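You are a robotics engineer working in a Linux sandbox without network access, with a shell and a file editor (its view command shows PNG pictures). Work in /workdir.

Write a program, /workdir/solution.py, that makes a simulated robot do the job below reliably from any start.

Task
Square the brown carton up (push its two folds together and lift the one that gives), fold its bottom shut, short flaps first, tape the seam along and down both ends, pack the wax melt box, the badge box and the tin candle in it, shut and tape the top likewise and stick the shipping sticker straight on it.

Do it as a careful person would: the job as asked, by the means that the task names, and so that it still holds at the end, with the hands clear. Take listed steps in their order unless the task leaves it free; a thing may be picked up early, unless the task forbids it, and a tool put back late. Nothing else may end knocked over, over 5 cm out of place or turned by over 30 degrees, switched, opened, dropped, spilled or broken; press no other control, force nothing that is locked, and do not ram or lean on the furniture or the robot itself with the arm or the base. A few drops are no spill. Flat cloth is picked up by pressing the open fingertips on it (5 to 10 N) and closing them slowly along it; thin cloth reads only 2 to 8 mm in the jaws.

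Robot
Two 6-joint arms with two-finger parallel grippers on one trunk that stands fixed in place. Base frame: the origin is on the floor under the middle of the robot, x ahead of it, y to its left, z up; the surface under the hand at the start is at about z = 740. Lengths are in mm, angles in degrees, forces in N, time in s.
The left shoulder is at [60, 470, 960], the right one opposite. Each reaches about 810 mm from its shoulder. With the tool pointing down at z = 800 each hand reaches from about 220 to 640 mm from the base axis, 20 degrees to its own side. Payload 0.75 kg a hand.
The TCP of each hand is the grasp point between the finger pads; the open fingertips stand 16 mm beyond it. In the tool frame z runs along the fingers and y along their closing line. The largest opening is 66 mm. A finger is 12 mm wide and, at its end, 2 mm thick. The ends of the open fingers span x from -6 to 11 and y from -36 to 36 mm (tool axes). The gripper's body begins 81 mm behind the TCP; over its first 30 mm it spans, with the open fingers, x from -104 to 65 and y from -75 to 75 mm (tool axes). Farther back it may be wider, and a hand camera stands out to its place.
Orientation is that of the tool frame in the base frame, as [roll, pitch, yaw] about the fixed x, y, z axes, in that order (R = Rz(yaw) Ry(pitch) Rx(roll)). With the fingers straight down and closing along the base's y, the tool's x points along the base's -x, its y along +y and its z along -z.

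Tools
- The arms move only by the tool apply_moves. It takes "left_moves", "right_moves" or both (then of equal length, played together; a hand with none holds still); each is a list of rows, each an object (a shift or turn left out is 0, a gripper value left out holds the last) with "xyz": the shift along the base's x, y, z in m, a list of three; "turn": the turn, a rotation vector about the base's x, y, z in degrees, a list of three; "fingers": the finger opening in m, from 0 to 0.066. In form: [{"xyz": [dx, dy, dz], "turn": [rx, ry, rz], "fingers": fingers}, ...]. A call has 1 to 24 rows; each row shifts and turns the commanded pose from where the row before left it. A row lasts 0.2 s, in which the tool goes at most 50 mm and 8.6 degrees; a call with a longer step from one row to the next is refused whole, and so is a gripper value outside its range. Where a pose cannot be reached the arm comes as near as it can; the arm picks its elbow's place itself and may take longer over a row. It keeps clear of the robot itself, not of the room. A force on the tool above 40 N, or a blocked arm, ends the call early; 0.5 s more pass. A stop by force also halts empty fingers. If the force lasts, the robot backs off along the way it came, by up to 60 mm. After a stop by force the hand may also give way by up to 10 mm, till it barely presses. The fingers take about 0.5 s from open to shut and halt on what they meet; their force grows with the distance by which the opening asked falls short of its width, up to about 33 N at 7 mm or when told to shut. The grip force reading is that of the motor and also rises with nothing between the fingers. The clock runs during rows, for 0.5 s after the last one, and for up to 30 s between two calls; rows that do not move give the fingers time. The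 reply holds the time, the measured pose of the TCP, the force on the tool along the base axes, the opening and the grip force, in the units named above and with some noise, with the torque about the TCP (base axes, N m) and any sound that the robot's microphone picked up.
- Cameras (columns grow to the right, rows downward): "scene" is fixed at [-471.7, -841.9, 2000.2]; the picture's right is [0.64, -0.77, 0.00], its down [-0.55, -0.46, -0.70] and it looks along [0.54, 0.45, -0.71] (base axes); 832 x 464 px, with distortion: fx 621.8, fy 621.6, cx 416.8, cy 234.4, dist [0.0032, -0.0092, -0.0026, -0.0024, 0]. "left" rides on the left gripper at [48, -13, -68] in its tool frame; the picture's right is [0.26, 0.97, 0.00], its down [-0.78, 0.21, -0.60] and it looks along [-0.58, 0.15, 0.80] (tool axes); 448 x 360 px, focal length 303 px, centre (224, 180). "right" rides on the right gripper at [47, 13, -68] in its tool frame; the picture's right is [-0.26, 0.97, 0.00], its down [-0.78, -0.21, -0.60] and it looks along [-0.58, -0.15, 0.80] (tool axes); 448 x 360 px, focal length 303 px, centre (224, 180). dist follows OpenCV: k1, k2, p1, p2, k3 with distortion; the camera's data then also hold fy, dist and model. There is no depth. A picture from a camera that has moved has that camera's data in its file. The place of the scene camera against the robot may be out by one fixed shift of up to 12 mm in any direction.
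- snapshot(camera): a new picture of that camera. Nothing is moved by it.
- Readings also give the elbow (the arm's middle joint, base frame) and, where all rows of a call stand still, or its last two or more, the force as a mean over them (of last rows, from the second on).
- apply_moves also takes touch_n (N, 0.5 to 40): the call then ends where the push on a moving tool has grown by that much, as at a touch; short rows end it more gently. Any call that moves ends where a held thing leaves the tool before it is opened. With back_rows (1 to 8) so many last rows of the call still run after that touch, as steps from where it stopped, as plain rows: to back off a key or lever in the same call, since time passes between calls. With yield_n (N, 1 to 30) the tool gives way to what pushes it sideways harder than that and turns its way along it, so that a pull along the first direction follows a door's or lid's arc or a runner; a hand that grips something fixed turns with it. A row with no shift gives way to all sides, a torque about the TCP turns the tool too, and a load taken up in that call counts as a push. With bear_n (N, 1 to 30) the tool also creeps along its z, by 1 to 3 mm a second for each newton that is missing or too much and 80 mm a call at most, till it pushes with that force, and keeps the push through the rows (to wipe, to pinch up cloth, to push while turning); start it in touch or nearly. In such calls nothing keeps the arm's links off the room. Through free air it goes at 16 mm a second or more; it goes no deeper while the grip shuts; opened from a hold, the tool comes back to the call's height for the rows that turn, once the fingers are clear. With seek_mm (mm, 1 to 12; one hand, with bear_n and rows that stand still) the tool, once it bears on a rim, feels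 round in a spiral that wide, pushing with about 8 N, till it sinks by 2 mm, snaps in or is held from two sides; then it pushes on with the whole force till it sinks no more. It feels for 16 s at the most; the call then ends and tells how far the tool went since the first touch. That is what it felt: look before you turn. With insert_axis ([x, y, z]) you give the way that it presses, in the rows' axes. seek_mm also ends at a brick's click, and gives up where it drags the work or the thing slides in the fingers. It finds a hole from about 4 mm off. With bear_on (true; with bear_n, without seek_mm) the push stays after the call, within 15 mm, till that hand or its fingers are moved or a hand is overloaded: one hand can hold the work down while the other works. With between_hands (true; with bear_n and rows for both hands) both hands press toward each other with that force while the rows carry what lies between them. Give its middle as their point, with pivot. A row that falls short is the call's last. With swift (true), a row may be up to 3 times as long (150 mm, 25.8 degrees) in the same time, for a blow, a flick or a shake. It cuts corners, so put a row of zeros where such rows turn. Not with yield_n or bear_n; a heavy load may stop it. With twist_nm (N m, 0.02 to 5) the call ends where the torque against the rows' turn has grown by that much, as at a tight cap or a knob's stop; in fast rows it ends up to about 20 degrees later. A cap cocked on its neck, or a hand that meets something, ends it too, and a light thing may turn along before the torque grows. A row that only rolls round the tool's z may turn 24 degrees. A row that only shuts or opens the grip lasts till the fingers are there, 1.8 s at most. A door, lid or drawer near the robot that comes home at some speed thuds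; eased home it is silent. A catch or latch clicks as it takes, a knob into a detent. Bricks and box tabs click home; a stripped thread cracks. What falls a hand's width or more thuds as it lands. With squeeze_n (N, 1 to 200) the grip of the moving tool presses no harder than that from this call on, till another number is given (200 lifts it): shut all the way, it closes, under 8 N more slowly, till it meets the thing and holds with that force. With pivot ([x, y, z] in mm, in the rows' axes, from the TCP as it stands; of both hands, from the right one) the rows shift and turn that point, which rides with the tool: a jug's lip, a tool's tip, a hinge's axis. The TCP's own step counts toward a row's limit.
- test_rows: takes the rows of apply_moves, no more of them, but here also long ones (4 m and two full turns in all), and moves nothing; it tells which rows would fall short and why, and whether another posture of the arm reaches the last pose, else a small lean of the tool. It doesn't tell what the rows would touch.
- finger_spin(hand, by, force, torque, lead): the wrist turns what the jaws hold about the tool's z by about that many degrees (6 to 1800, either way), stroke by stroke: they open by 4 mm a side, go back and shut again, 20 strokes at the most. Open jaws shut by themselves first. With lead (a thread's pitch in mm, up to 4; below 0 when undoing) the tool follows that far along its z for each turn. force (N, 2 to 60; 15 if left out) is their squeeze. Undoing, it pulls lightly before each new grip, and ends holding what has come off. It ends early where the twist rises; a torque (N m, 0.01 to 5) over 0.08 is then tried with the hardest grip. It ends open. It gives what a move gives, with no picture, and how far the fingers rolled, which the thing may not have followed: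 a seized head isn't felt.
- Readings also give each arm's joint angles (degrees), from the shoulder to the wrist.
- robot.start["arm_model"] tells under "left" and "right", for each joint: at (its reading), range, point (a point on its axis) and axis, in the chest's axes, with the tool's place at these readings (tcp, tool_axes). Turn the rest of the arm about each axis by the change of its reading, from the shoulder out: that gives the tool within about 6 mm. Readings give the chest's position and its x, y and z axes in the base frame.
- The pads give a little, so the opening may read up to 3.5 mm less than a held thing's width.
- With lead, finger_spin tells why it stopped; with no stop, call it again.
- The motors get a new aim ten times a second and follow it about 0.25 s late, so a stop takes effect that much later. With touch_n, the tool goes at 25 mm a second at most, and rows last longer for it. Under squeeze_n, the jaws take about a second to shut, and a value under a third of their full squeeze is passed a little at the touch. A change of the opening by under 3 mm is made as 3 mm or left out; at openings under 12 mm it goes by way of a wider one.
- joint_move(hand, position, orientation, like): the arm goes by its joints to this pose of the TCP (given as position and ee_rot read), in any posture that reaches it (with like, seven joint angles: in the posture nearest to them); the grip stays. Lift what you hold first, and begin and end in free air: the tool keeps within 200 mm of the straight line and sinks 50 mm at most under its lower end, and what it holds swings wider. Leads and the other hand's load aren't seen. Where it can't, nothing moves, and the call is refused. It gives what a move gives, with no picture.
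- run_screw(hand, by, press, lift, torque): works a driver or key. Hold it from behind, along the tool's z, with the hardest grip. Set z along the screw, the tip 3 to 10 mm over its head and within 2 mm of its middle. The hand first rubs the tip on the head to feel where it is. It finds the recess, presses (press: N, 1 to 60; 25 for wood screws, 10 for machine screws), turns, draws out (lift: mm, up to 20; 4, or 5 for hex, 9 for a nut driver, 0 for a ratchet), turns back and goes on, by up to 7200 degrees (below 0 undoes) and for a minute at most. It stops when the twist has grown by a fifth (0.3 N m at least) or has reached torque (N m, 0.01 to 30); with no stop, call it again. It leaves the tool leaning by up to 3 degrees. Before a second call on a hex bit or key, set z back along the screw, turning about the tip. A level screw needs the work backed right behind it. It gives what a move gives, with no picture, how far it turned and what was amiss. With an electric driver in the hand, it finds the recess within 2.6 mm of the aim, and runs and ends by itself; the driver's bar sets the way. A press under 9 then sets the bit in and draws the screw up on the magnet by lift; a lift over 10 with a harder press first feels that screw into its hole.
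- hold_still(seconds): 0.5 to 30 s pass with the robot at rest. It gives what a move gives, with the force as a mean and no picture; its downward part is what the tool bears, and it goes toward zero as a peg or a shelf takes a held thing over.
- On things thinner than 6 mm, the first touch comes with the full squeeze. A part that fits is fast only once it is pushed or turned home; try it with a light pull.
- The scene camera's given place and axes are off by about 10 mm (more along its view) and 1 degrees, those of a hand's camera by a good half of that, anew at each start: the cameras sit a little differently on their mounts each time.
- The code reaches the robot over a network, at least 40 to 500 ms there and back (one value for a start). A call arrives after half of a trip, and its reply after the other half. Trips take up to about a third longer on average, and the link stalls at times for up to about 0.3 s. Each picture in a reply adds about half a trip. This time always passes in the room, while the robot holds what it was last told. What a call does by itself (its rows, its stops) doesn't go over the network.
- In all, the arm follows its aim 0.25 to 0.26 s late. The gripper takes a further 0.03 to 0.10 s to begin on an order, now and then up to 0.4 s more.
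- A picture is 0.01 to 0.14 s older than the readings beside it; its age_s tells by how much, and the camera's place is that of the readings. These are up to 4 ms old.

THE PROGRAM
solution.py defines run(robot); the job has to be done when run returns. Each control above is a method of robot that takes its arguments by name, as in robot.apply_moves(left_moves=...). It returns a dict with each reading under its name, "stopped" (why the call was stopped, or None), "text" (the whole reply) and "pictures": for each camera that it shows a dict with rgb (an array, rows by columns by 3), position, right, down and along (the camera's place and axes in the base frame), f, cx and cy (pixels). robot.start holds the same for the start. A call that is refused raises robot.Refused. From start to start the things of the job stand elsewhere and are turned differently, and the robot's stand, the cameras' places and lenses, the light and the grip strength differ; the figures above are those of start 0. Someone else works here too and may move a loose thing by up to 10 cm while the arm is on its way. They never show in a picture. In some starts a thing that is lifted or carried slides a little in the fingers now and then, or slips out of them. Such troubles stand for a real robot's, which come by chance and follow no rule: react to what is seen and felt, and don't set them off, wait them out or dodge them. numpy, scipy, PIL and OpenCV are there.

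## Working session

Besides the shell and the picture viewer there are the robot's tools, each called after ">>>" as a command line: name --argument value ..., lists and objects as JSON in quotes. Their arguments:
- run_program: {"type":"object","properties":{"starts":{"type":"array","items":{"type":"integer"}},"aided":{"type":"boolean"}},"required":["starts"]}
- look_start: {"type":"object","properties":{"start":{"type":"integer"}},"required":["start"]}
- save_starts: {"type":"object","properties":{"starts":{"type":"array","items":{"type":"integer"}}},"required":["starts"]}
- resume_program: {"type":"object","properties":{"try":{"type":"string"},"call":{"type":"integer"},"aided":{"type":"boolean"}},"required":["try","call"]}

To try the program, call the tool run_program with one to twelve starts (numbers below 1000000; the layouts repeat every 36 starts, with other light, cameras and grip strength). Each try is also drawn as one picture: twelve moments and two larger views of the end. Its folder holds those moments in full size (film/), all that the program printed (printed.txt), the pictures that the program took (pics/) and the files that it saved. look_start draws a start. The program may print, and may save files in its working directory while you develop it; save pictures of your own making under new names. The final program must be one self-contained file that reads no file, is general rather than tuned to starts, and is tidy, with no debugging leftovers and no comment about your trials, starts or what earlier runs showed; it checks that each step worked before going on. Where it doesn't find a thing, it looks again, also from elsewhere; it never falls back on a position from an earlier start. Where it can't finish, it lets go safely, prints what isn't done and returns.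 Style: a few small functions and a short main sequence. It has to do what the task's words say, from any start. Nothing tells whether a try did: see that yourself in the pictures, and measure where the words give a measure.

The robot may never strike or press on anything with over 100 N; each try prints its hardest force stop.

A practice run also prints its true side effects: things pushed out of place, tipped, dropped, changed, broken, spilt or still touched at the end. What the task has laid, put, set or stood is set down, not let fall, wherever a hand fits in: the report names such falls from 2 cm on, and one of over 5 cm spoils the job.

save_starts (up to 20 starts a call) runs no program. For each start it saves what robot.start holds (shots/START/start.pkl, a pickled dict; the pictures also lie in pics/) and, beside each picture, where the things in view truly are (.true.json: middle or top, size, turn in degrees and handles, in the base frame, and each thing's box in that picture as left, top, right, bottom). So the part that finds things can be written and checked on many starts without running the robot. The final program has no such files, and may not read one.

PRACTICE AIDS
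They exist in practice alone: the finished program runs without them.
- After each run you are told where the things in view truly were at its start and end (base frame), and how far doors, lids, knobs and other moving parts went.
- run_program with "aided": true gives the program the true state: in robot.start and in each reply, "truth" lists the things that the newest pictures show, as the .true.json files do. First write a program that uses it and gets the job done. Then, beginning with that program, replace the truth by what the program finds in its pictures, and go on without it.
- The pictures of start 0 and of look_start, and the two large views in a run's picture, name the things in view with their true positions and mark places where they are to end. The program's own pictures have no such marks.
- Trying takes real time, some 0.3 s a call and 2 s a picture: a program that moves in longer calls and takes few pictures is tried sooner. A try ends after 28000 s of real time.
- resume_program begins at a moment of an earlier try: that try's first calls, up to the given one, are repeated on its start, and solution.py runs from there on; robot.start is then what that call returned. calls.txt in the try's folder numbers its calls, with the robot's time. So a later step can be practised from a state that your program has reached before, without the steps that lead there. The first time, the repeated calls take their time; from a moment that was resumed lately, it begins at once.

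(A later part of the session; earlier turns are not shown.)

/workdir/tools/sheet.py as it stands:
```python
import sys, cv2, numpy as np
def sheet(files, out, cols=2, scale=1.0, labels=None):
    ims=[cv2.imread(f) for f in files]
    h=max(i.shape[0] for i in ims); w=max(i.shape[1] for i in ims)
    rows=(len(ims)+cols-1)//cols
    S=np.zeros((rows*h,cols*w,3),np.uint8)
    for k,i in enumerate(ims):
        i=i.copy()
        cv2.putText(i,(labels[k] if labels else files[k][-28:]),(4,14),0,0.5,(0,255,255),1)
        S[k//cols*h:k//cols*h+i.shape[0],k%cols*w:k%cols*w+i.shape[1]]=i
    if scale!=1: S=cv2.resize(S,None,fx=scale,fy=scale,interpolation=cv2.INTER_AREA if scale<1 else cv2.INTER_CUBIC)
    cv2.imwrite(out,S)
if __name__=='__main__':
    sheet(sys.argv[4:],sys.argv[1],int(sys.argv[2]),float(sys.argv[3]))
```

View /workdir/view/a.png

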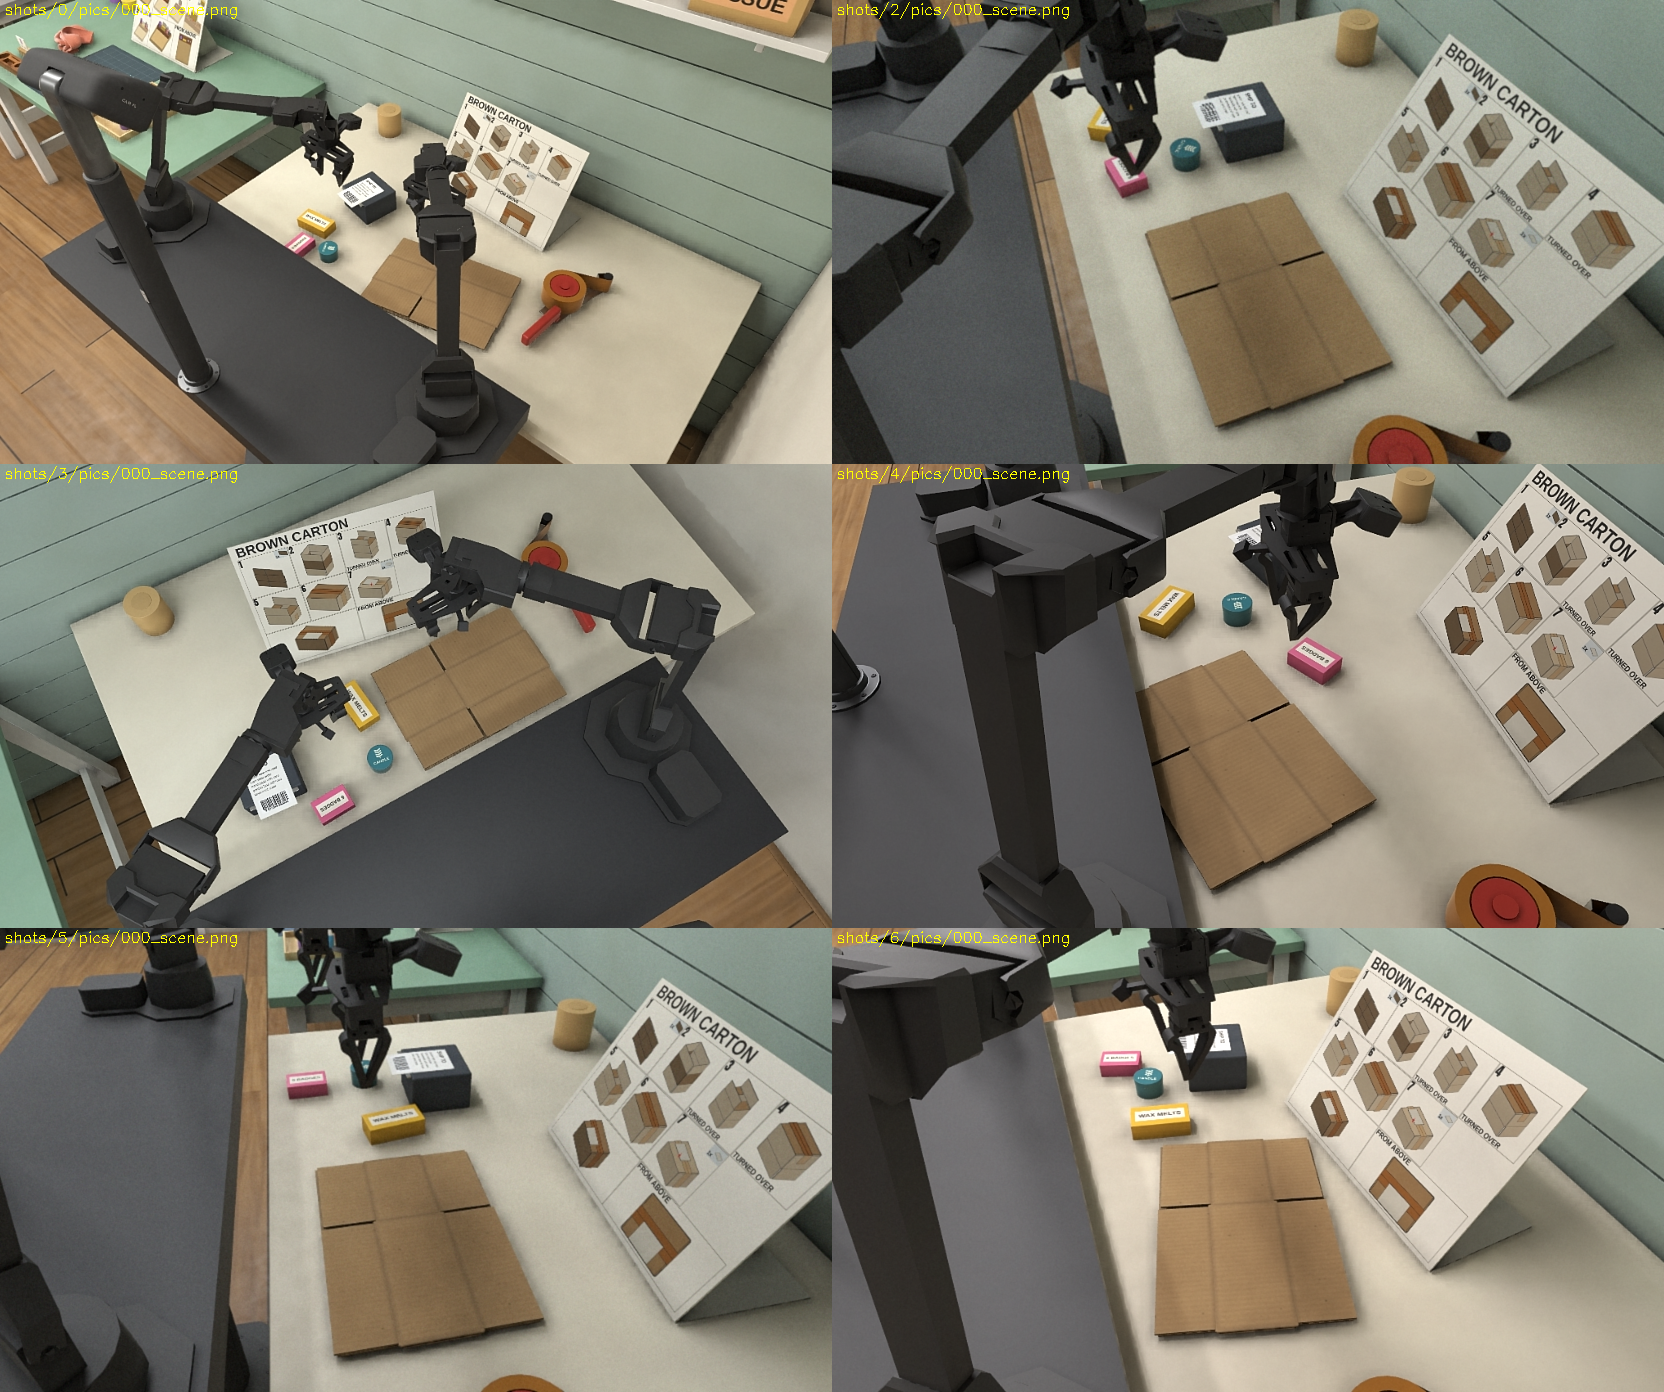

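View /workdir/view/b.png

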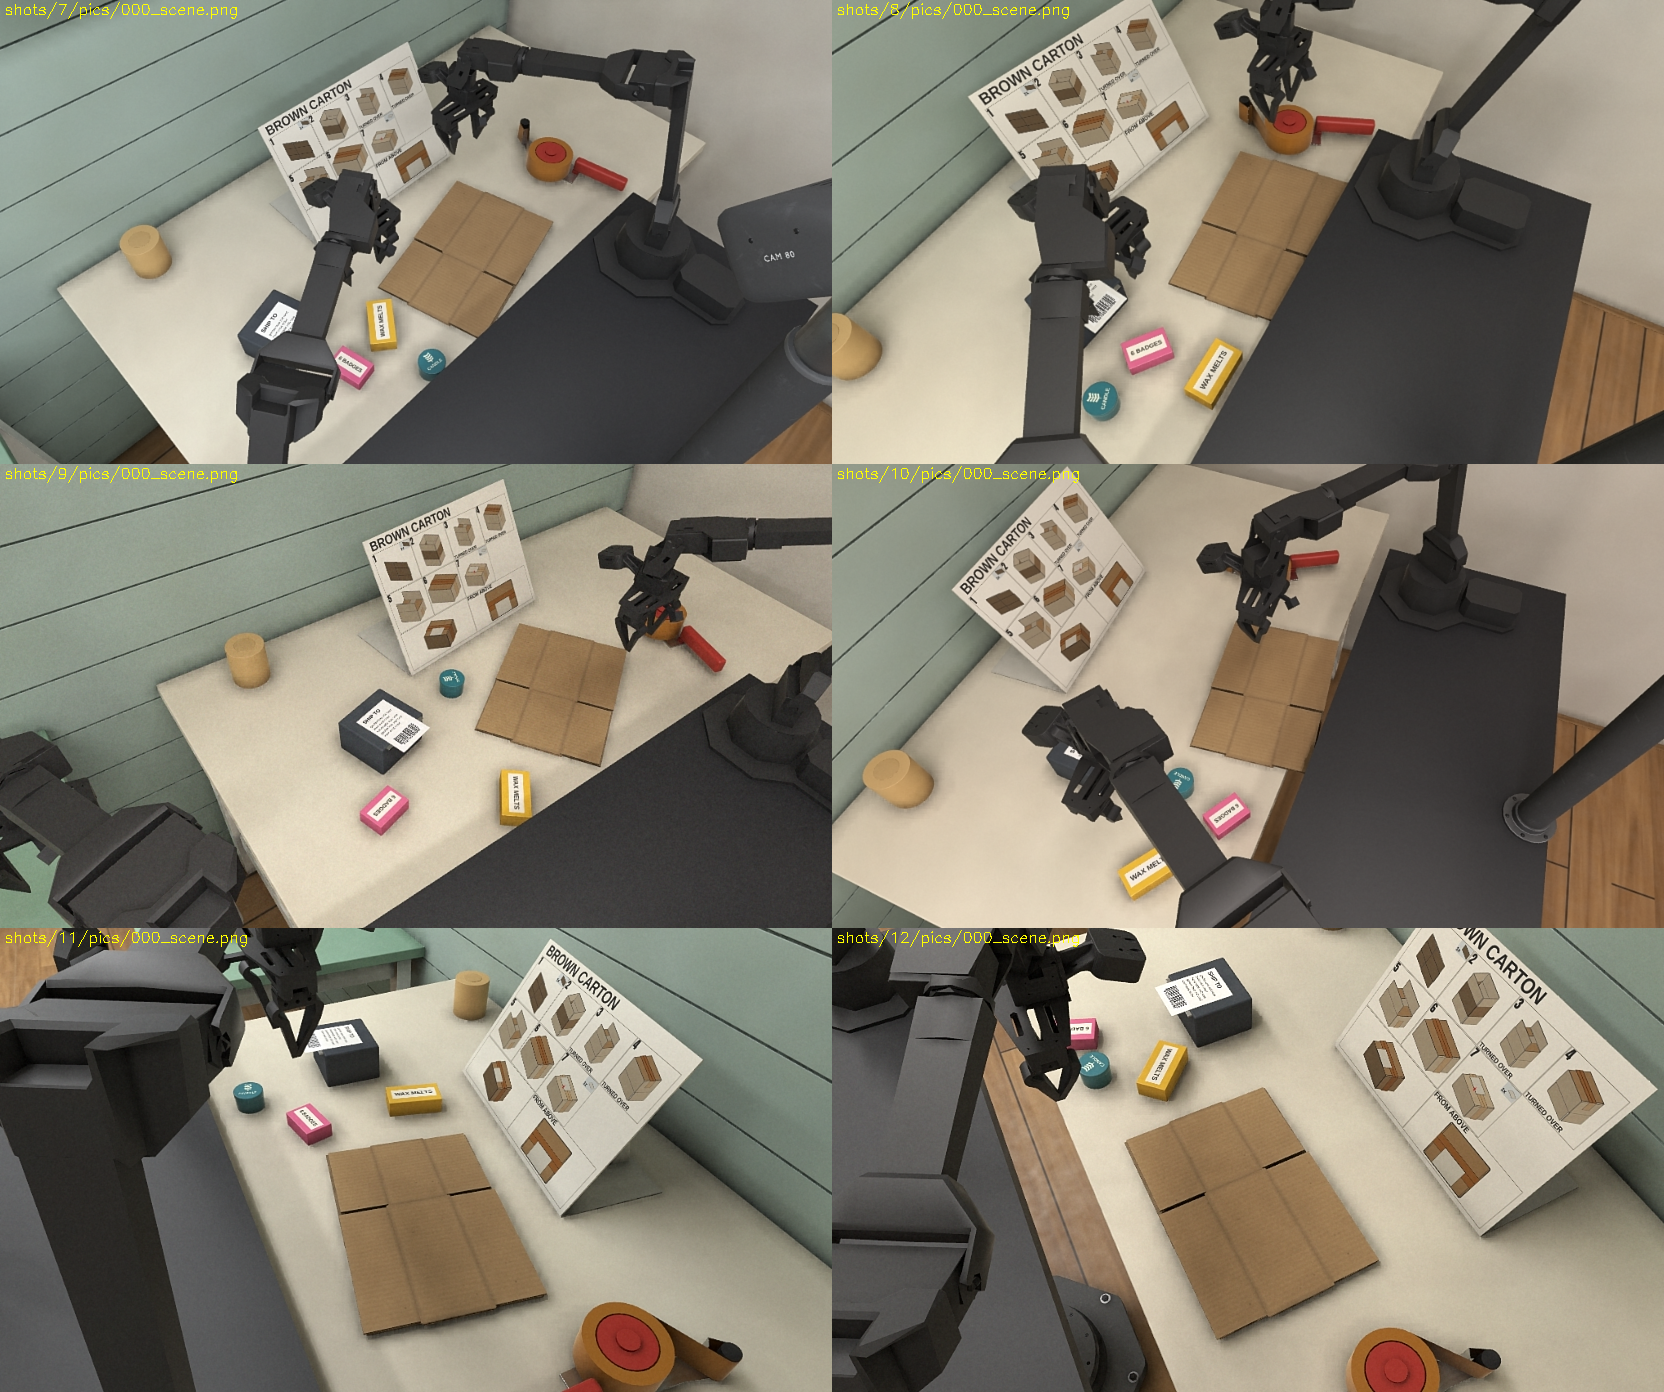

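```bash
cd /workdir; cat > tools/base.py <<'E'
import numpy as np, cv2, json, time
from scipy.spatial.transform import Rotation as Rot
np.set_printoptions(precision=1, suppress=True, linewidth=200)
def A(*v): return np.array(v, float)
def unit(v): v=np.asarray(v,float); return v/np.linalg.norm(v)
def frame(z, x=None, y=None):
    z=unit(z)
    if y is not None:
        y=unit(np.asarray(y,float)-z*np.dot(y,z)); x=np.cross(y,z)
    else:
        x=unit(np.asarray(x,float)-z*np.dot(x,z)); y=np.cross(z,x)
    return np.c_[x,y,z]
class Bot:
    def __init__(s, robot):
        s.r=robot; s.last=robot.start; s.cmd={}
        for h in ('left','right'): s.cmd[h]=s.pose(h)
    def pose(s,h):
        return np.array(s.last[h+'_position'],float), Rot.from_euler('xyz',s.last[h+'_ee_rot'],degrees=True).as_matrix()
    def rows(s,h,p,R,step=45,turn=8,n=None,fingers=None):
        p0,R0=s.pose(h)
        d=np.asarray(p)-p0; rv=Rot.from_matrix(R@R0.T).as_rotvec(degrees=True)
        n=n or int(max(1,np.ceil(np.linalg.norm(d)/step),np.ceil(np.linalg.norm(rv)/turn)))
        row={'xyz':list(d/n/1000),'turn':list(rv/n)}
        if fingers is not None: row['fingers']=fingers/1000
        return [dict(row) for _ in range(n)]
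    def go(s,h,p,R,**k):
        kw={a:k.pop(a) for a in list(k) if a not in('step','turn','n','fingers')}
        rows=s.rows(h,p,R,**k)
        while rows:
            s.last=s.r.apply_moves(**{h+'_moves':rows[:24]},**kw); rows=rows[24:]
        q,Q=s.pose(h)
        print(h,'to',np.array(p),'got',q,'rot err',Rot.from_matrix(Q@R.T).as_rotvec(degrees=True),'F',s.last[h+'_contact_force'],s.last['stopped'],'t',s.last['time'],list(s.last['pictures']))
        return s.last
E
cat > tools/e1.py <<'E'
def run(robot):
    b=Bot(robot)
    print(robot.start.get('truth'))
    print([a for a in dir(robot) if not a.startswith('__')])
    down=frame([0,0,-1],x=[-1,0,0])
    r=b.go('right',A(400,-200,1000),frame([0.4,0,-1],x=[-1,0,0]))
    print(r['text'])
    r=robot.snapshot(camera='right'); print(r['text'])
    b.go('right',A(480,-250,930),frame([0.5,0,-1],x=[-1,0,0]))
    robot.snapshot(camera='right')
    b.go('right',A(480,-130,930),frame([0.5,0,-1],x=[-1,0,0]))
    robot.snapshot(camera='right')
    b.go('right',A(430,-490,900),frame([-0.3,0,-1],x=[-1,0,0]))
    robot.snapshot(camera='right')
    b.go('right',A(530,-490,850),frame([-0.3,0,-1],x=[-1,0,0]))
    robot.snapshot(camera='right')
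    b.go('right',A(560,-420,850),frame([0,-0.3,-1],x=[0,1,0]))
    robot.snapshot(camera='right')
    b.go('right',A(560,-550,850),frame([0,0,-1],x=[-1,0,0]))
    b.go('right',A(560,-560,850),frame([0,0.3,-1],x=[0,-1,0]))
    robot.snapshot(camera='right')
    b.go('left',A(400,150,880),frame([0.3,0,-1],x=[-1,0,0]))
    robot.snapshot(camera='left')
    robot.snapshot(camera='scene')
E
cat tools/base.py tools/e1.py > solution.py
```

```text
(no output)
```

>>> run_program --starts '[0]' --aided true

```text
start 0: the program ran to its end; ended at 19 s after 18 calls; force stops 0; side effects: none; picture: runs/004_start0/film.png
truly, at the start (base frame, mm): brown carton middle [358.0, -149.0, 742.0], turned -79.0 degrees; wax melt box middle [340.0, 203.0, 756.0], turned -85.0 degrees; brown carton inside top [314.0, -157.0, 818.0], turned -79.0 degrees; badge box middle [248.0, 177.0, 754.0], turned 1.0 degrees; tin candle middle [279.0, 95.0, 758.0], turned -152.0 degrees; shipping sticker middle [473.0, 146.0, 815.0], turned -103.0 degrees; brown carton left wall middle [352.0, -119.0, 748.0], turned to 2.0 degrees (shut 90.0, open 0.0); brown carton back wall middle [386.0, -296.0, 751.0], turned to 178.0 degrees (shut 90.0, open 0.0); brown carton front top flap middle [445.0, -131.0, 742.0], turned to 0.0 degrees (shut 90.0, open 0.0); brown carton left top flap middle [435.0, -103.0, 748.0], turned to 0.0 degrees (shut 90.0, open 0.0); brown carton front bottom flap middle [270.0, -166.0, 742.0], turned to 0.0 degrees (shut 90.0, open 0.0); brown carton left bottom flap middle [268.0, -135.0, 748.0], turned to 0.0 degrees (shut 90.0, open 0.0); brown carton back top flap middle [474.0, -279.0, 751.0], turned to 0.0 degrees (shut 90.0, open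 0.0); brown carton back bottom flap middle [299.0, -313.0, 751.0], turned to 0.0 degrees (shut 90.0, open 0.0); label feeder middle [498.0, 141.0, 777.0], turned -103.0 degrees; red tape gun middle [506.0, -491.0, 769.0], turned -8.0 degrees
truly, at the end (base frame, mm): wax melt box middle [340.0, 203.0, 756.0], turned -85.0 degrees; brown carton inside top [314.0, -157.0, 818.0], turned -79.0 degrees; badge box middle [248.0, 177.0, 754.0], turned 1.0 degrees; tin candle middle [279.0, 95.0, 758.0], turned -152.0 degrees; shipping sticker middle [473.0, 146.0, 815.0], turned -103.0 degrees; red tape gun middle [506.0, -491.0, 769.0], turned -8.0 degrees; label feeder middle [498.0, 141.0, 777.0], turned -103.0 degrees; brown carton left top flap middle [435.0, -103.0, 748.0], turned to 0.0 degrees (shut 90.0, open 0.0); brown carton right top flap middle [476.0, -309.0, 744.0], turned to -0.0 degrees (shut 90.0, open 0.0); brown carton left wall middle [352.0, -119.0, 748.0], turned to 2.0 degrees (shut 90.0, open 0.0); brown carton back top flap middle [474.0, -279.0, 751.0], turned to 0.0 degrees (shut 90.0, open 0.0); brown carton front top flap middle [445.0, -131.0, 742.0], turned to 0.0 degrees (shut 90.0, open 0.0); brown carton back wall middle [386.0, -296.0, 751.0], turned to 178.0 degrees (shut 90.0, open 0.0); brown carton left bottom flap middle [268.0, -135.0, 748.0], turned to 0.0 degrees (shut 90.0, open 0.0); brown carton front bottom flap middle [270.0, -166.0, 742.0], turned to 0.0 degrees (shut 90.0, open 0.0); brown carton back bottom flap middle [299.0, -313.0, 751.0], turned to 0.0 degrees (shut 90.0, open 0.0)
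truly, parts that move: brown carton left wall turns from 90 (shut) to 0 (open) degrees: 2 at the start, 2 to 2 on the way, 2 at the end; brown carton back wall turns from 90 (shut) to 0 (open) degrees: 178 at the start, 178 to 178 on the way, 178 at the end; brown carton front top flap turns from 90 (shut) to 0 (open) degrees: 0 at the start, 0 to 0 on the way, 0 at the end; brown carton left top flap turns from 90 (shut) to 0 (open) degrees: 0 at the start, 0 to 0 on the way, 0 at the end; brown carton front bottom flap turns from 90 (shut) to 0 (open) degrees: 0 at the start, 0 to 0 on the way, 0 at the end; brown carton left bottom flap turns from 90 (shut) to 0 (open) degrees: 0 at the start, 0 to 0 on the way, 0 at the end; brown carton back top flap turns from 90 (shut) to 0 (open) degrees: 0 at the start, 0 to 0 on the way, 0 at the end; brown carton back bottom flap turns from 90 (shut) to 0 (open) degrees: 0 at the start, 0 to 0 on the way, 0 at the end
, 751.0]], 'moves': 'turns', 'axis': [-0.19, 0.98, 0.0], 'pivot': [436.0, -286.0, 751.0], 'now': 0.0, 'shut_open': [90.0, 0.0]}, {'name': 'brown carton back bottom flap', 'centre': [299.0, -313.0, 751.0], 'handles': [[277.0, -352.0, 751.0]], 'moves': 'turns', 'axis': [0.19, -0.98, 0.0], 'pivot': [337.0, -305.0, 751.0], 'now': 0.0, 'shut_open': [90.0, 0.0]}, {'name': 'label feeder', 'centre': [498.0, 141.0, 777.0], 'size': [120.0, 118.0, 75.0], 'yaw': -103.0, 'tilt': 0, 'foot_top_z': [740.0, 815.0]}, {'name': 'red tape gun', 'centre': [506.0, -491.0, 769.0], 'size': [307.0, 125.0, 58.0], 'yaw': -8.0, 'tilt': 0, 'foot_top_z': [740.0, 798.0], 'handles': [[411.0, -496.0, 769.0]]}]
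['Refused', '_answer', '_n', 'start']
right to [ 400. -200. 1000.] got [ 401.6 -199.   994.2] rot err [-0.4  1.1  0.2] F [2.8, 2.5, 0.1] None t 1.2 []
time: 1.2
left_position: [334.8, 111.1, 992.8]
left_ee_rot: [179.2, -0.6, 179.8]
left_contact_force: [0.1, 0.5, -1.3]
left_ft_torque: [-0.09, -0.01, 0.04]
left_opening: 66.1
left_grip_force: 0.1
left_joint angles: [52.6, 19.6, 0.0, 76.1, 0.0, 85.3, 52.3]
left_elbow: [154.9, 345.1, 1223.0]
right_position: [401.6, -199.0, 994.2]
right_ee_rot: [-179.6, 20.7, -179.7]
right_contact_force: [2.8, 2.5, 0.1]
right_ft_torque: [-0.03, 0.09, -0.02]
right_opening: 66.1
right_grip_force: 0.1
right_joint angles: [45.1, 6.4, 0.0, 97.2, -16.5, 62.7, 50.6]
right_elbow: [124.8, -405.0, 1252.0]
right joints allow a turn about the tool's z of: [120.0, -220.0]
chest position: [-0.0, -0.1, 960.1]
chest axes: [[1.0, 0.0, 0.0], [0.0, 1.0, 0.0], [0.0, 0.0, 1.0]]
taken
right to [ 480. -250.  930.] got [ 478.9 -250.7  939.5] rot err [ 1.1 -1.3 -0.3] F [1.3, -0.2, 1.4] None t 2.5 []
right to [ 480. -130.  930.] got [ 478.1 -132.8  922.2] rot err [-0.7  0.4  0.7] F [-2.6, -2.1, 0.3] None t 3.8 []
right to [ 430. -490.  900.] got [ 428.6 -485.2  905.3] rot err [ 0.3 -0.1 -1. ] F [-3.8, 0.4, -0.2] None t 6.4 []
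right to [ 530. -490.  850.] got [ 529.4 -490.9  848.8] rot err [-0.   0.1  0.1] F [-4.2, 1.6, 0.4] None t 7.7 []
right to [ 560. -420.  850.] got [ 561.3 -420.8  850.3] rot err [-0.7  1.2  0.4] F [-4.2, -1.0, 0.7] None t 10.8 []
right to [ 560. -550.  850.] got [ 558.  -549.7  849.9] rot err [ 1.   0.7 -1. ] F [-4.3, 1.3, 0.4] None t 13.9 []
right to [ 560. -560.  850.] got [ 562.5 -558.9  849.5] rot err [1.1 0.9 0.6] F [-5.1, 1.7, -0.2] None t 16.9 []
left to [400. 150. 880.] got [398.2 149.9 887.7] rot err [-0.8  0.  -0.4] F [0.4, -0.4, 1.1] None t 18.4 []
```

```bash
cd /workdir; ls -R runs/004_start0 | head -80; cat runs/004_start0/calls.txt; head -c 3000 runs/004_start0/printed.txt
```

```text
runs/004_start0:
calls.txt
film
film.png
pics
printed.txt
solution.py

runs/004_start0/film:
00_0s.png
01_0s.png
02_6s.png
03_6s.png
04_6s.png
05_14s.png
06_14s.png
07_19s.png
08_19s.png
09_19s.png
10_19s.png
11_19s.png

runs/004_start0/pics:
000_left.json
000_left.png
000_right.json
000_right.png
000_scene.json
000_scene.png
002_right.json
002_right.png
004_right.json
004_right.png
006_right.json
006_right.png
009_right.json
009_right.png
011_right.json
011_right.png
013_right.json
013_right.png
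017_right.json
017_right.png
019_left.json
019_left.png
020_scene.json
020_scene.png
1 1.2 s apply_moves
2 1.3 s snapshot
3 2.5 s apply_moves
4 2.6 s snapshot
5 3.8 s apply_moves
6 3.9 s snapshot
7 6.4 s apply_moves
8 6.5 s snapshot
9 7.7 s apply_moves
10 7.8 s snapshot
11 10.8 s apply_moves
12 10.9 s snapshot
13 13.9 s apply_moves
14 16.9 s apply_moves
15 17.0 s snapshot
16 18.4 s apply_moves
17 18.5 s snapshot
18 18.6 s snapshot
[{'name': 'brown carton', 'centre': [358.0, -149.0, 742.0], 'size': [210.0, 101.0, 4.0], 'yaw': -79.0, 'tilt': 0, 'foot_top_z': [740.0, 743.0]}, {'name': 'wax melt box', 'centre': [340.0, 203.0, 756.0], 'size': [100.0, 52.0, 32.0], 'yaw': -85.0, 'tilt': 0, 'foot_top_z': [740.0, 772.0]}, {'name': 'brown carton inside', 'top': [314.0, -157.0, 818.0], 'size': [198.0, 138.0], 'yaw': -79.0}, {'name': 'badge box', 'centre': [248.0, 177.0, 754.0], 'size': [75.0, 50.0, 28.0], 'yaw': 1.0, 'tilt': 0, 'foot_top_z': [740.0, 768.0]}, {'name': 'tin candle', 'centre': [279.0, 95.0, 758.0], 'size': [54.0, 54.0, 36.0], 'yaw': -152.0, 'tilt': 0, 'foot_top_z': [740.0, 776.0]}, {'name': 'shipping sticker', 'centre': [473.0, 146.0, 815.0], 'size': [76.0, 114.0, 0.0], 'yaw': -103.0, 'tilt': 0, 'foot_top_z': [814.0, 816.0]}, {'name': 'brown carton left wall', 'centre': [352.0, -119.0, 748.0], 'moves': 'turns', 'axis': [-0.98, -0.19, 0.0], 'pivot': [366.0, -193.0, 749.0], 'now': 2.0, 'shut_open': [90.0, 0.0]}, {'name': 'brown carton back wall', 'centre': [386.0, -296.0, 751.0], 'moves': 'turns', 'axis': [-0.98, -0.19, 0.0], 'pivot': [407.0, -399.0, 749.0], 'now': 178.0, 'shut_open': [90.0, 0.0]}, {'name': 'brown carton front top flap', 'centre': [445.0, -131.0, 742.0], 'handles': [[474.0, -126.0, 742.0]], 'moves': 'turns', 'axis': [0.19, -0.98, 0.0], 'pivot': [407.0,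 -139.0, 742.0], 'now': 0.0, 'shut_open': [90.0, 0.0]}, {'name': 'brown carton left top flap', 'centre': [435.0, -103.0, 748.0], 'handles': [[464.0, -97.0, 748.0]], 'moves': 'turns', 'axis': [-0.19, 0.98, -0.03], 'pivot': [398.0, -110.0, 748.0], 'now': 0.0, 'shut_open': [90.0, 0.0]}, {'name': 'brown carton front bottom flap', 'centre': [270.0, -166.0, 742.0], 'handles': [[235.0, -138.0, 742.0]], 'moves': 'turns', 'axis': [-0.19, 0.98, 0.0], 'pivot': [308.0, -158.0, 742.0], 'now': 0.0, 'shut_open': [90.0, 0.0]}, {'name': 'brown carton left bottom flap', 'centre': [268.0, -135.0, 748.0], 'handles': [[244.0, -165.0, 749.0]], 'moves': 'turns', 'axis': [0.19, -0.98, 0.03], 'pivot': [306.0, -128.0, 748.0], 'now': 0.0, 'shut_open': [90.0, 0.0]}, {'name': 'brown carton back top flap', 'centre': [474.0, -279.0, 751.0], 'handles': [[503.0, -273.0, 751.0]], 'moves': 'turns', 'axis': [-0.19, 0.98, 0.0], 'pivot': [436.0, -286.0, 751.0], 'now': 0.0, 'shut_open': [90.0, 0.0]}, {'name': 'brown carton back bottom flap', 'centre': [299.0, -313.0, 751.0], 'handles': [[277.0, -352.0, 751.0]], 'moves': 'turns', 'axis': [0.19, -0.98, 0.0], 'pivot': [337.0, -305.0, 751.0], 'now': 0.0, 'shut_open': [90.0, 0.0]}, {'name': 'label feeder', 'centre': [498.0, 141.0, 777.0], 'size': [120.0, 118.0, 75.0], 'yaw': -103.0, 'tilt': 0, 'foot_top_z': [740.0, 815.0]}, {'name': 'red tape gun', 'centre': [506.0, -491.0, 769.0], 'size': [307.0, 125.0, 58.0], 'yaw': -8.0, 'tilt': 0, 'foot_top_z': [740.0, 798.0], 'handles': [[411.0, -496.0, 769.0]]}]
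['Refused', '_answer', '_n', 'start']
right to [ 400. -200. 1000.] got [ 401.6 -199.   994.2] rot err
```

```bash
cd /workdir; P=runs/004_start0/pics; python3 tools/sheet.py view/a.png 3 1.3 $P/00[2469]_right.png $P/01[137]_right.png $P/019_left.png
```

```text
(no output)
```

View /workdir/view/a.png

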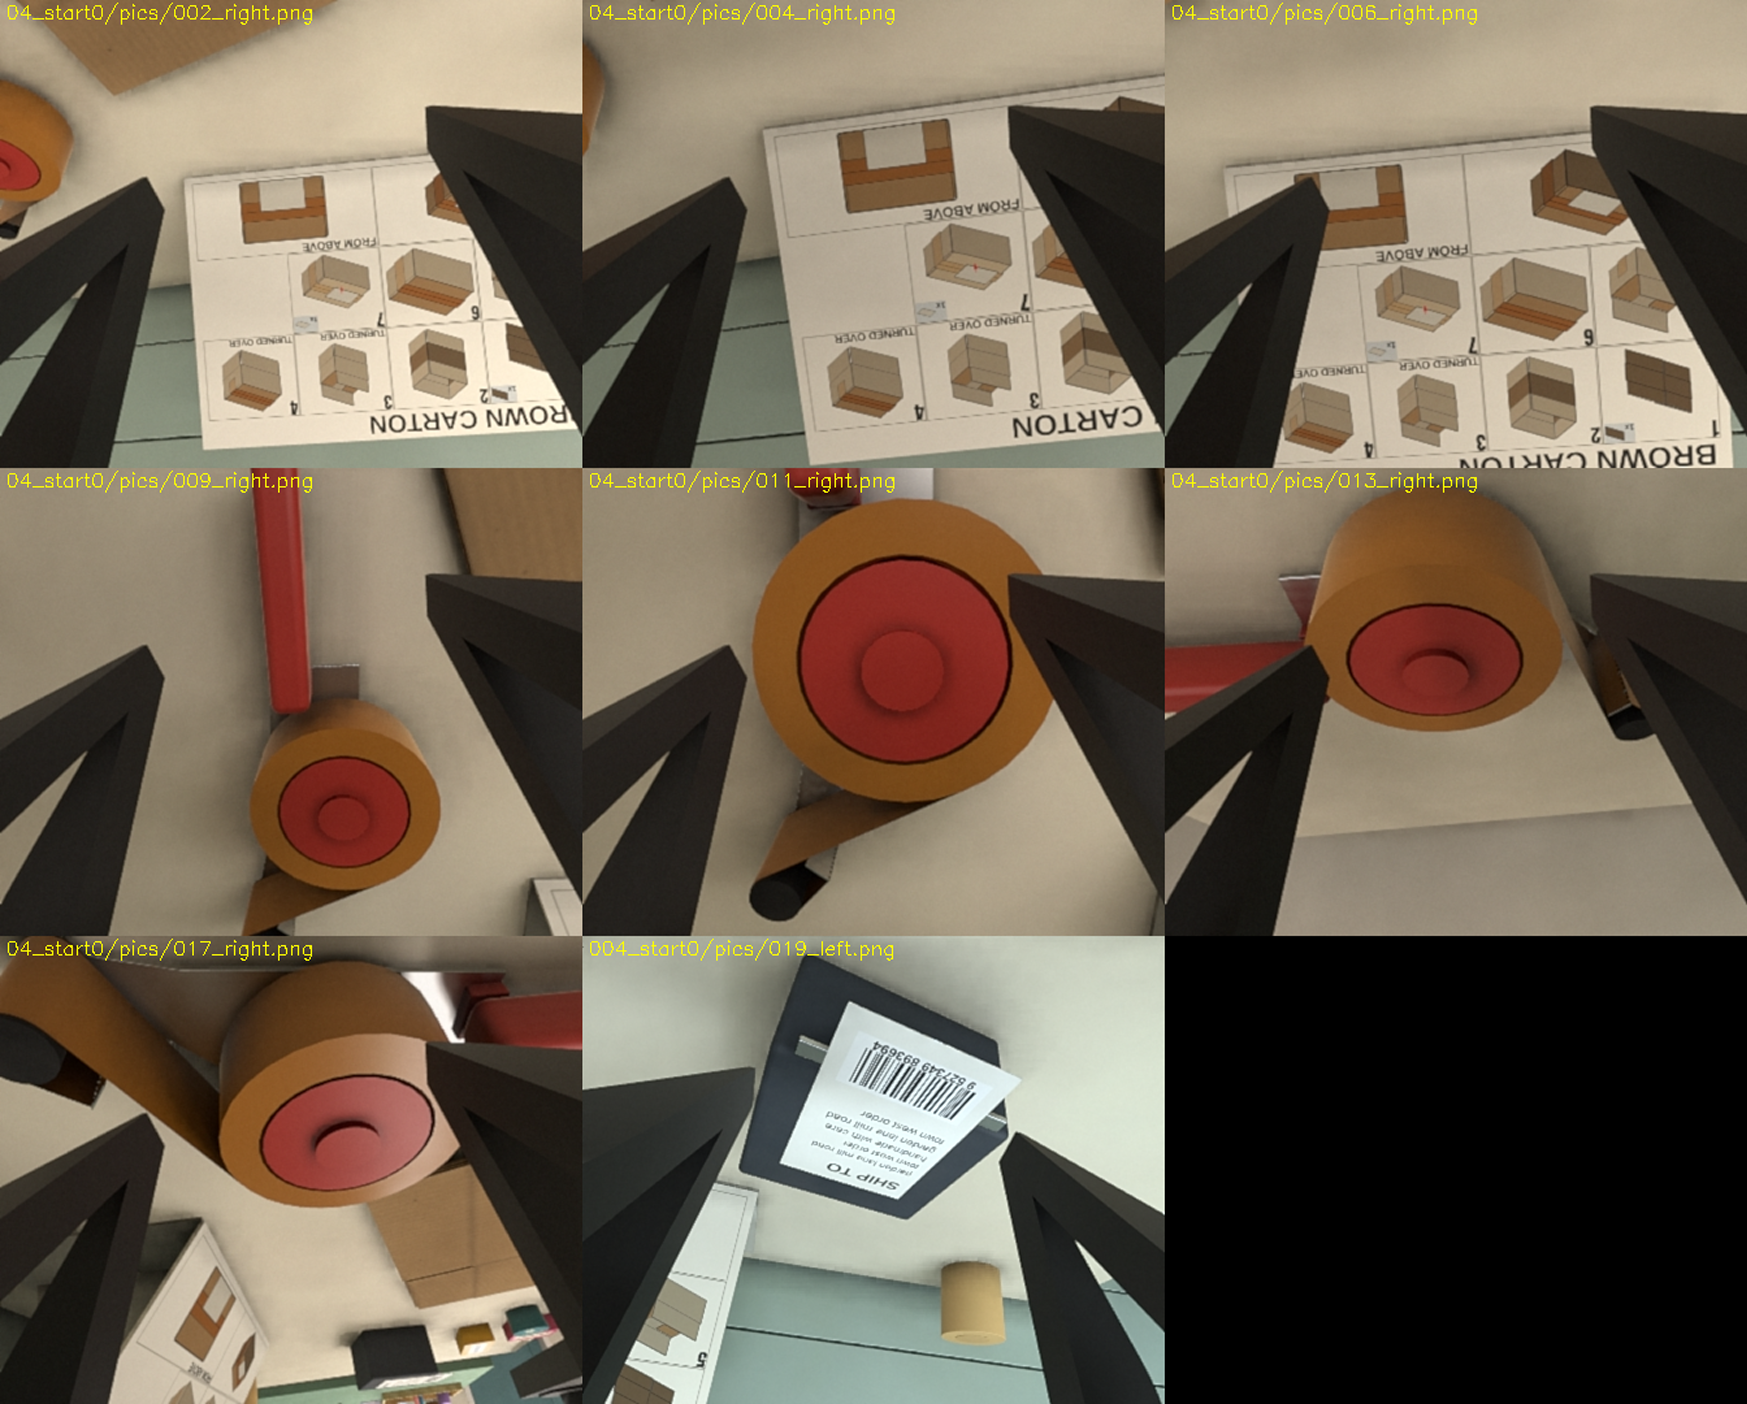

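View /workdir/runs/004_start0/film.png

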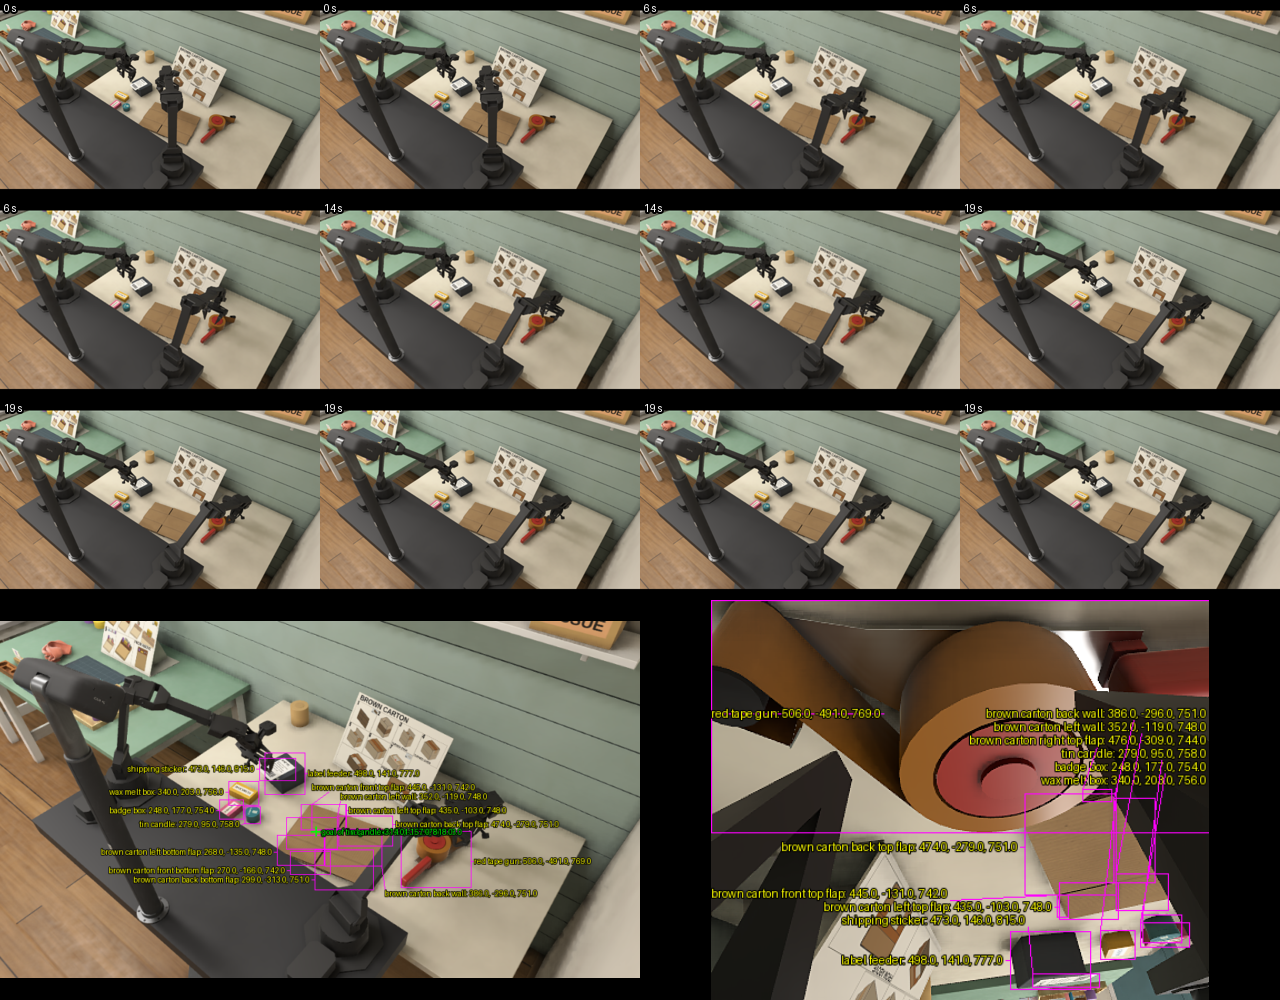

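```bash
cd /workdir; python3 - <<'E'
import cv2,numpy as np
P='runs/004_start0/pics/'
a=cv2.imread(P+'004_right.png')[60:360,130:448][::-1,::-1]
b=cv2.imread(P+'006_right.png')[100:360,40:448][::-1,::-1]
a=cv2.resize(a,None,fx=2.6,fy=2.6,interpolation=cv2.INTER_CUBIC);b=cv2.resize(b,None,fx=2.6,fy=2.6,interpolation=cv2.INTER_CUBIC)
S=np.zeros((780,a.shape[1]+b.shape[1],3),np.uint8);S[:a.shape[0],:a.shape[1]]=a;S[:b.shape[0],a.shape[1]:]=b
cv2.imwrite('view/a.png',S)
E
```

```text
(no output)
```

View /workdir/view/a.png

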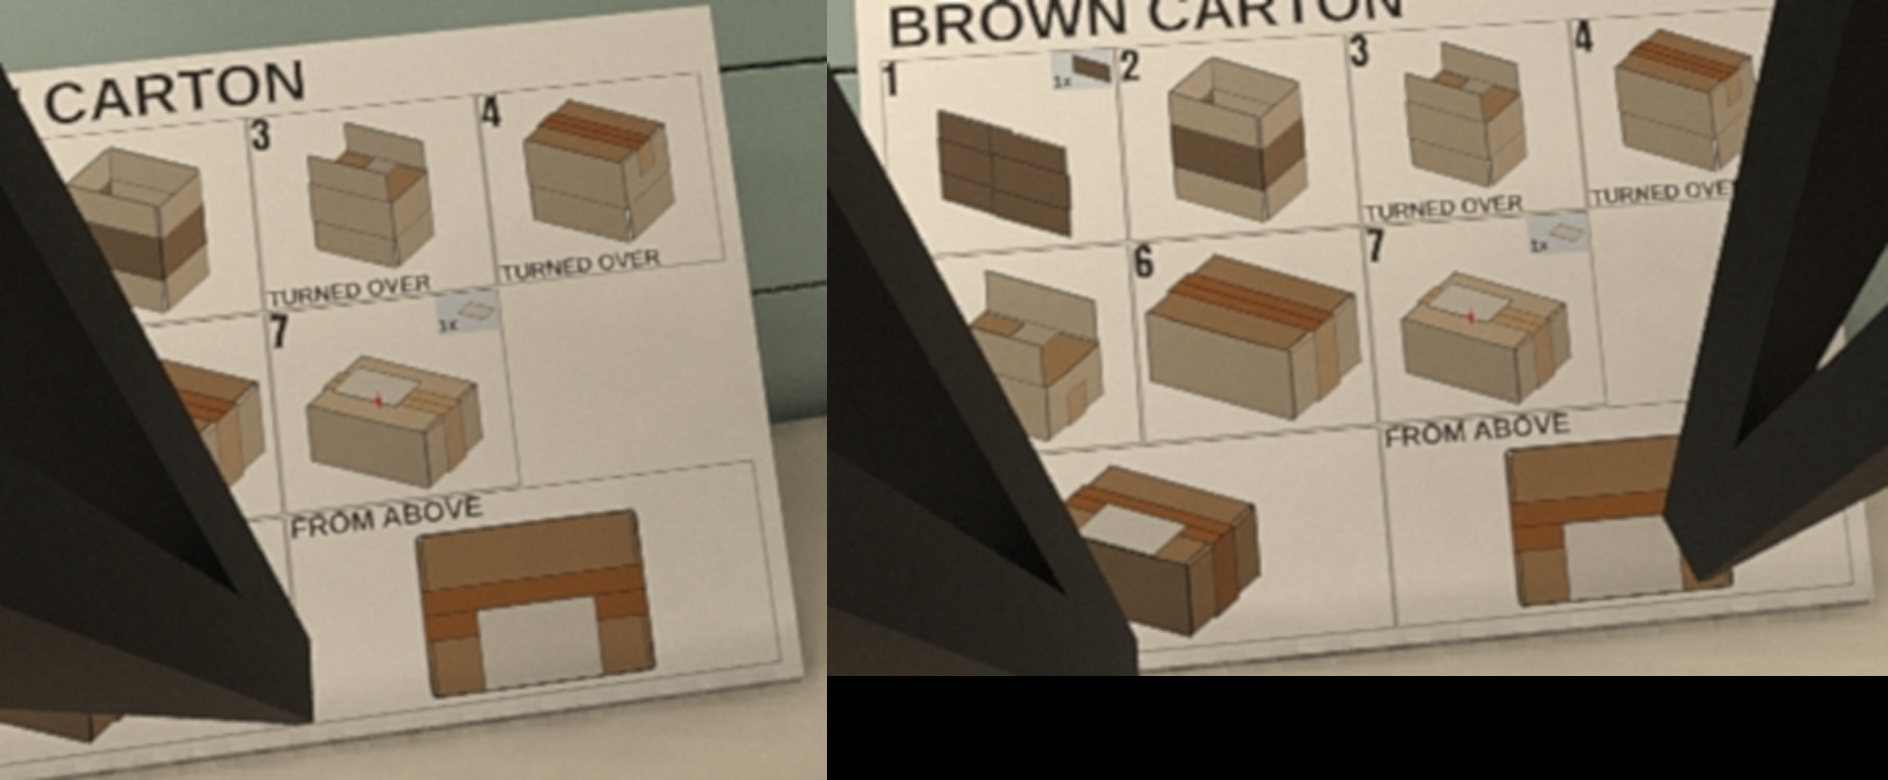

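```bash
cd /workdir; cat > tools/e2.py <<'E'
def run(robot):
    b=Bot(robot)
    def mv(tag,rows,**k):
        r=b.last=robot.apply_moves(right_moves=[{'xyz':[x/1000 for x in q]} for q in rows],**k)
        print(tag,r['right_position'],r['right_ee_rot'],'F',r['right_contact_force'],r['right_ft_torque'],r['stopped'],r['time'],r['right_joint angles'])
        return r
    for i in range(2): mv('zero',[[0,0,0]])
    for i in range(6): mv('+2z',[[0,0,2]])
    for i in range(8): mv('-2z',[[0,0,-2]])
    down=frame([0,0,-1],x=[-1,0,0])
    b.go('right',A(350,-600,790),down,fingers=0)
    mv('zero',[[0,0,0]]*3)
    r=mv('touch',[[0,0,-4]]*15,touch_n=4); print(r['text'])
    mv('zero',[[0,0,0]]*3)
    for i in range(8): mv('-2z',[[0,0,-2],[0,0,0],[0,0,0]])
    for i in range(10): mv('+2z',[[0,0,2],[0,0,0],[0,0,0]])
    mv('up',[[0,0,20]])
    r=mv('bear',[[0,0,0]]*10,bear_n=8); print(r['text'])
    mv('zero',[[0,0,0]]*3)
    for i in range(5): mv('+2z',[[0,0,2],[0,0,0],[0,0,0]])
    mv('up',[[0,0,20]])
    r=robot.test_rows(right_moves=[{'xyz':[0.5,0,0]}]); print(r)
E
cat tools/base.py tools/e2.py > solution.py
```

```text
(no output)
```

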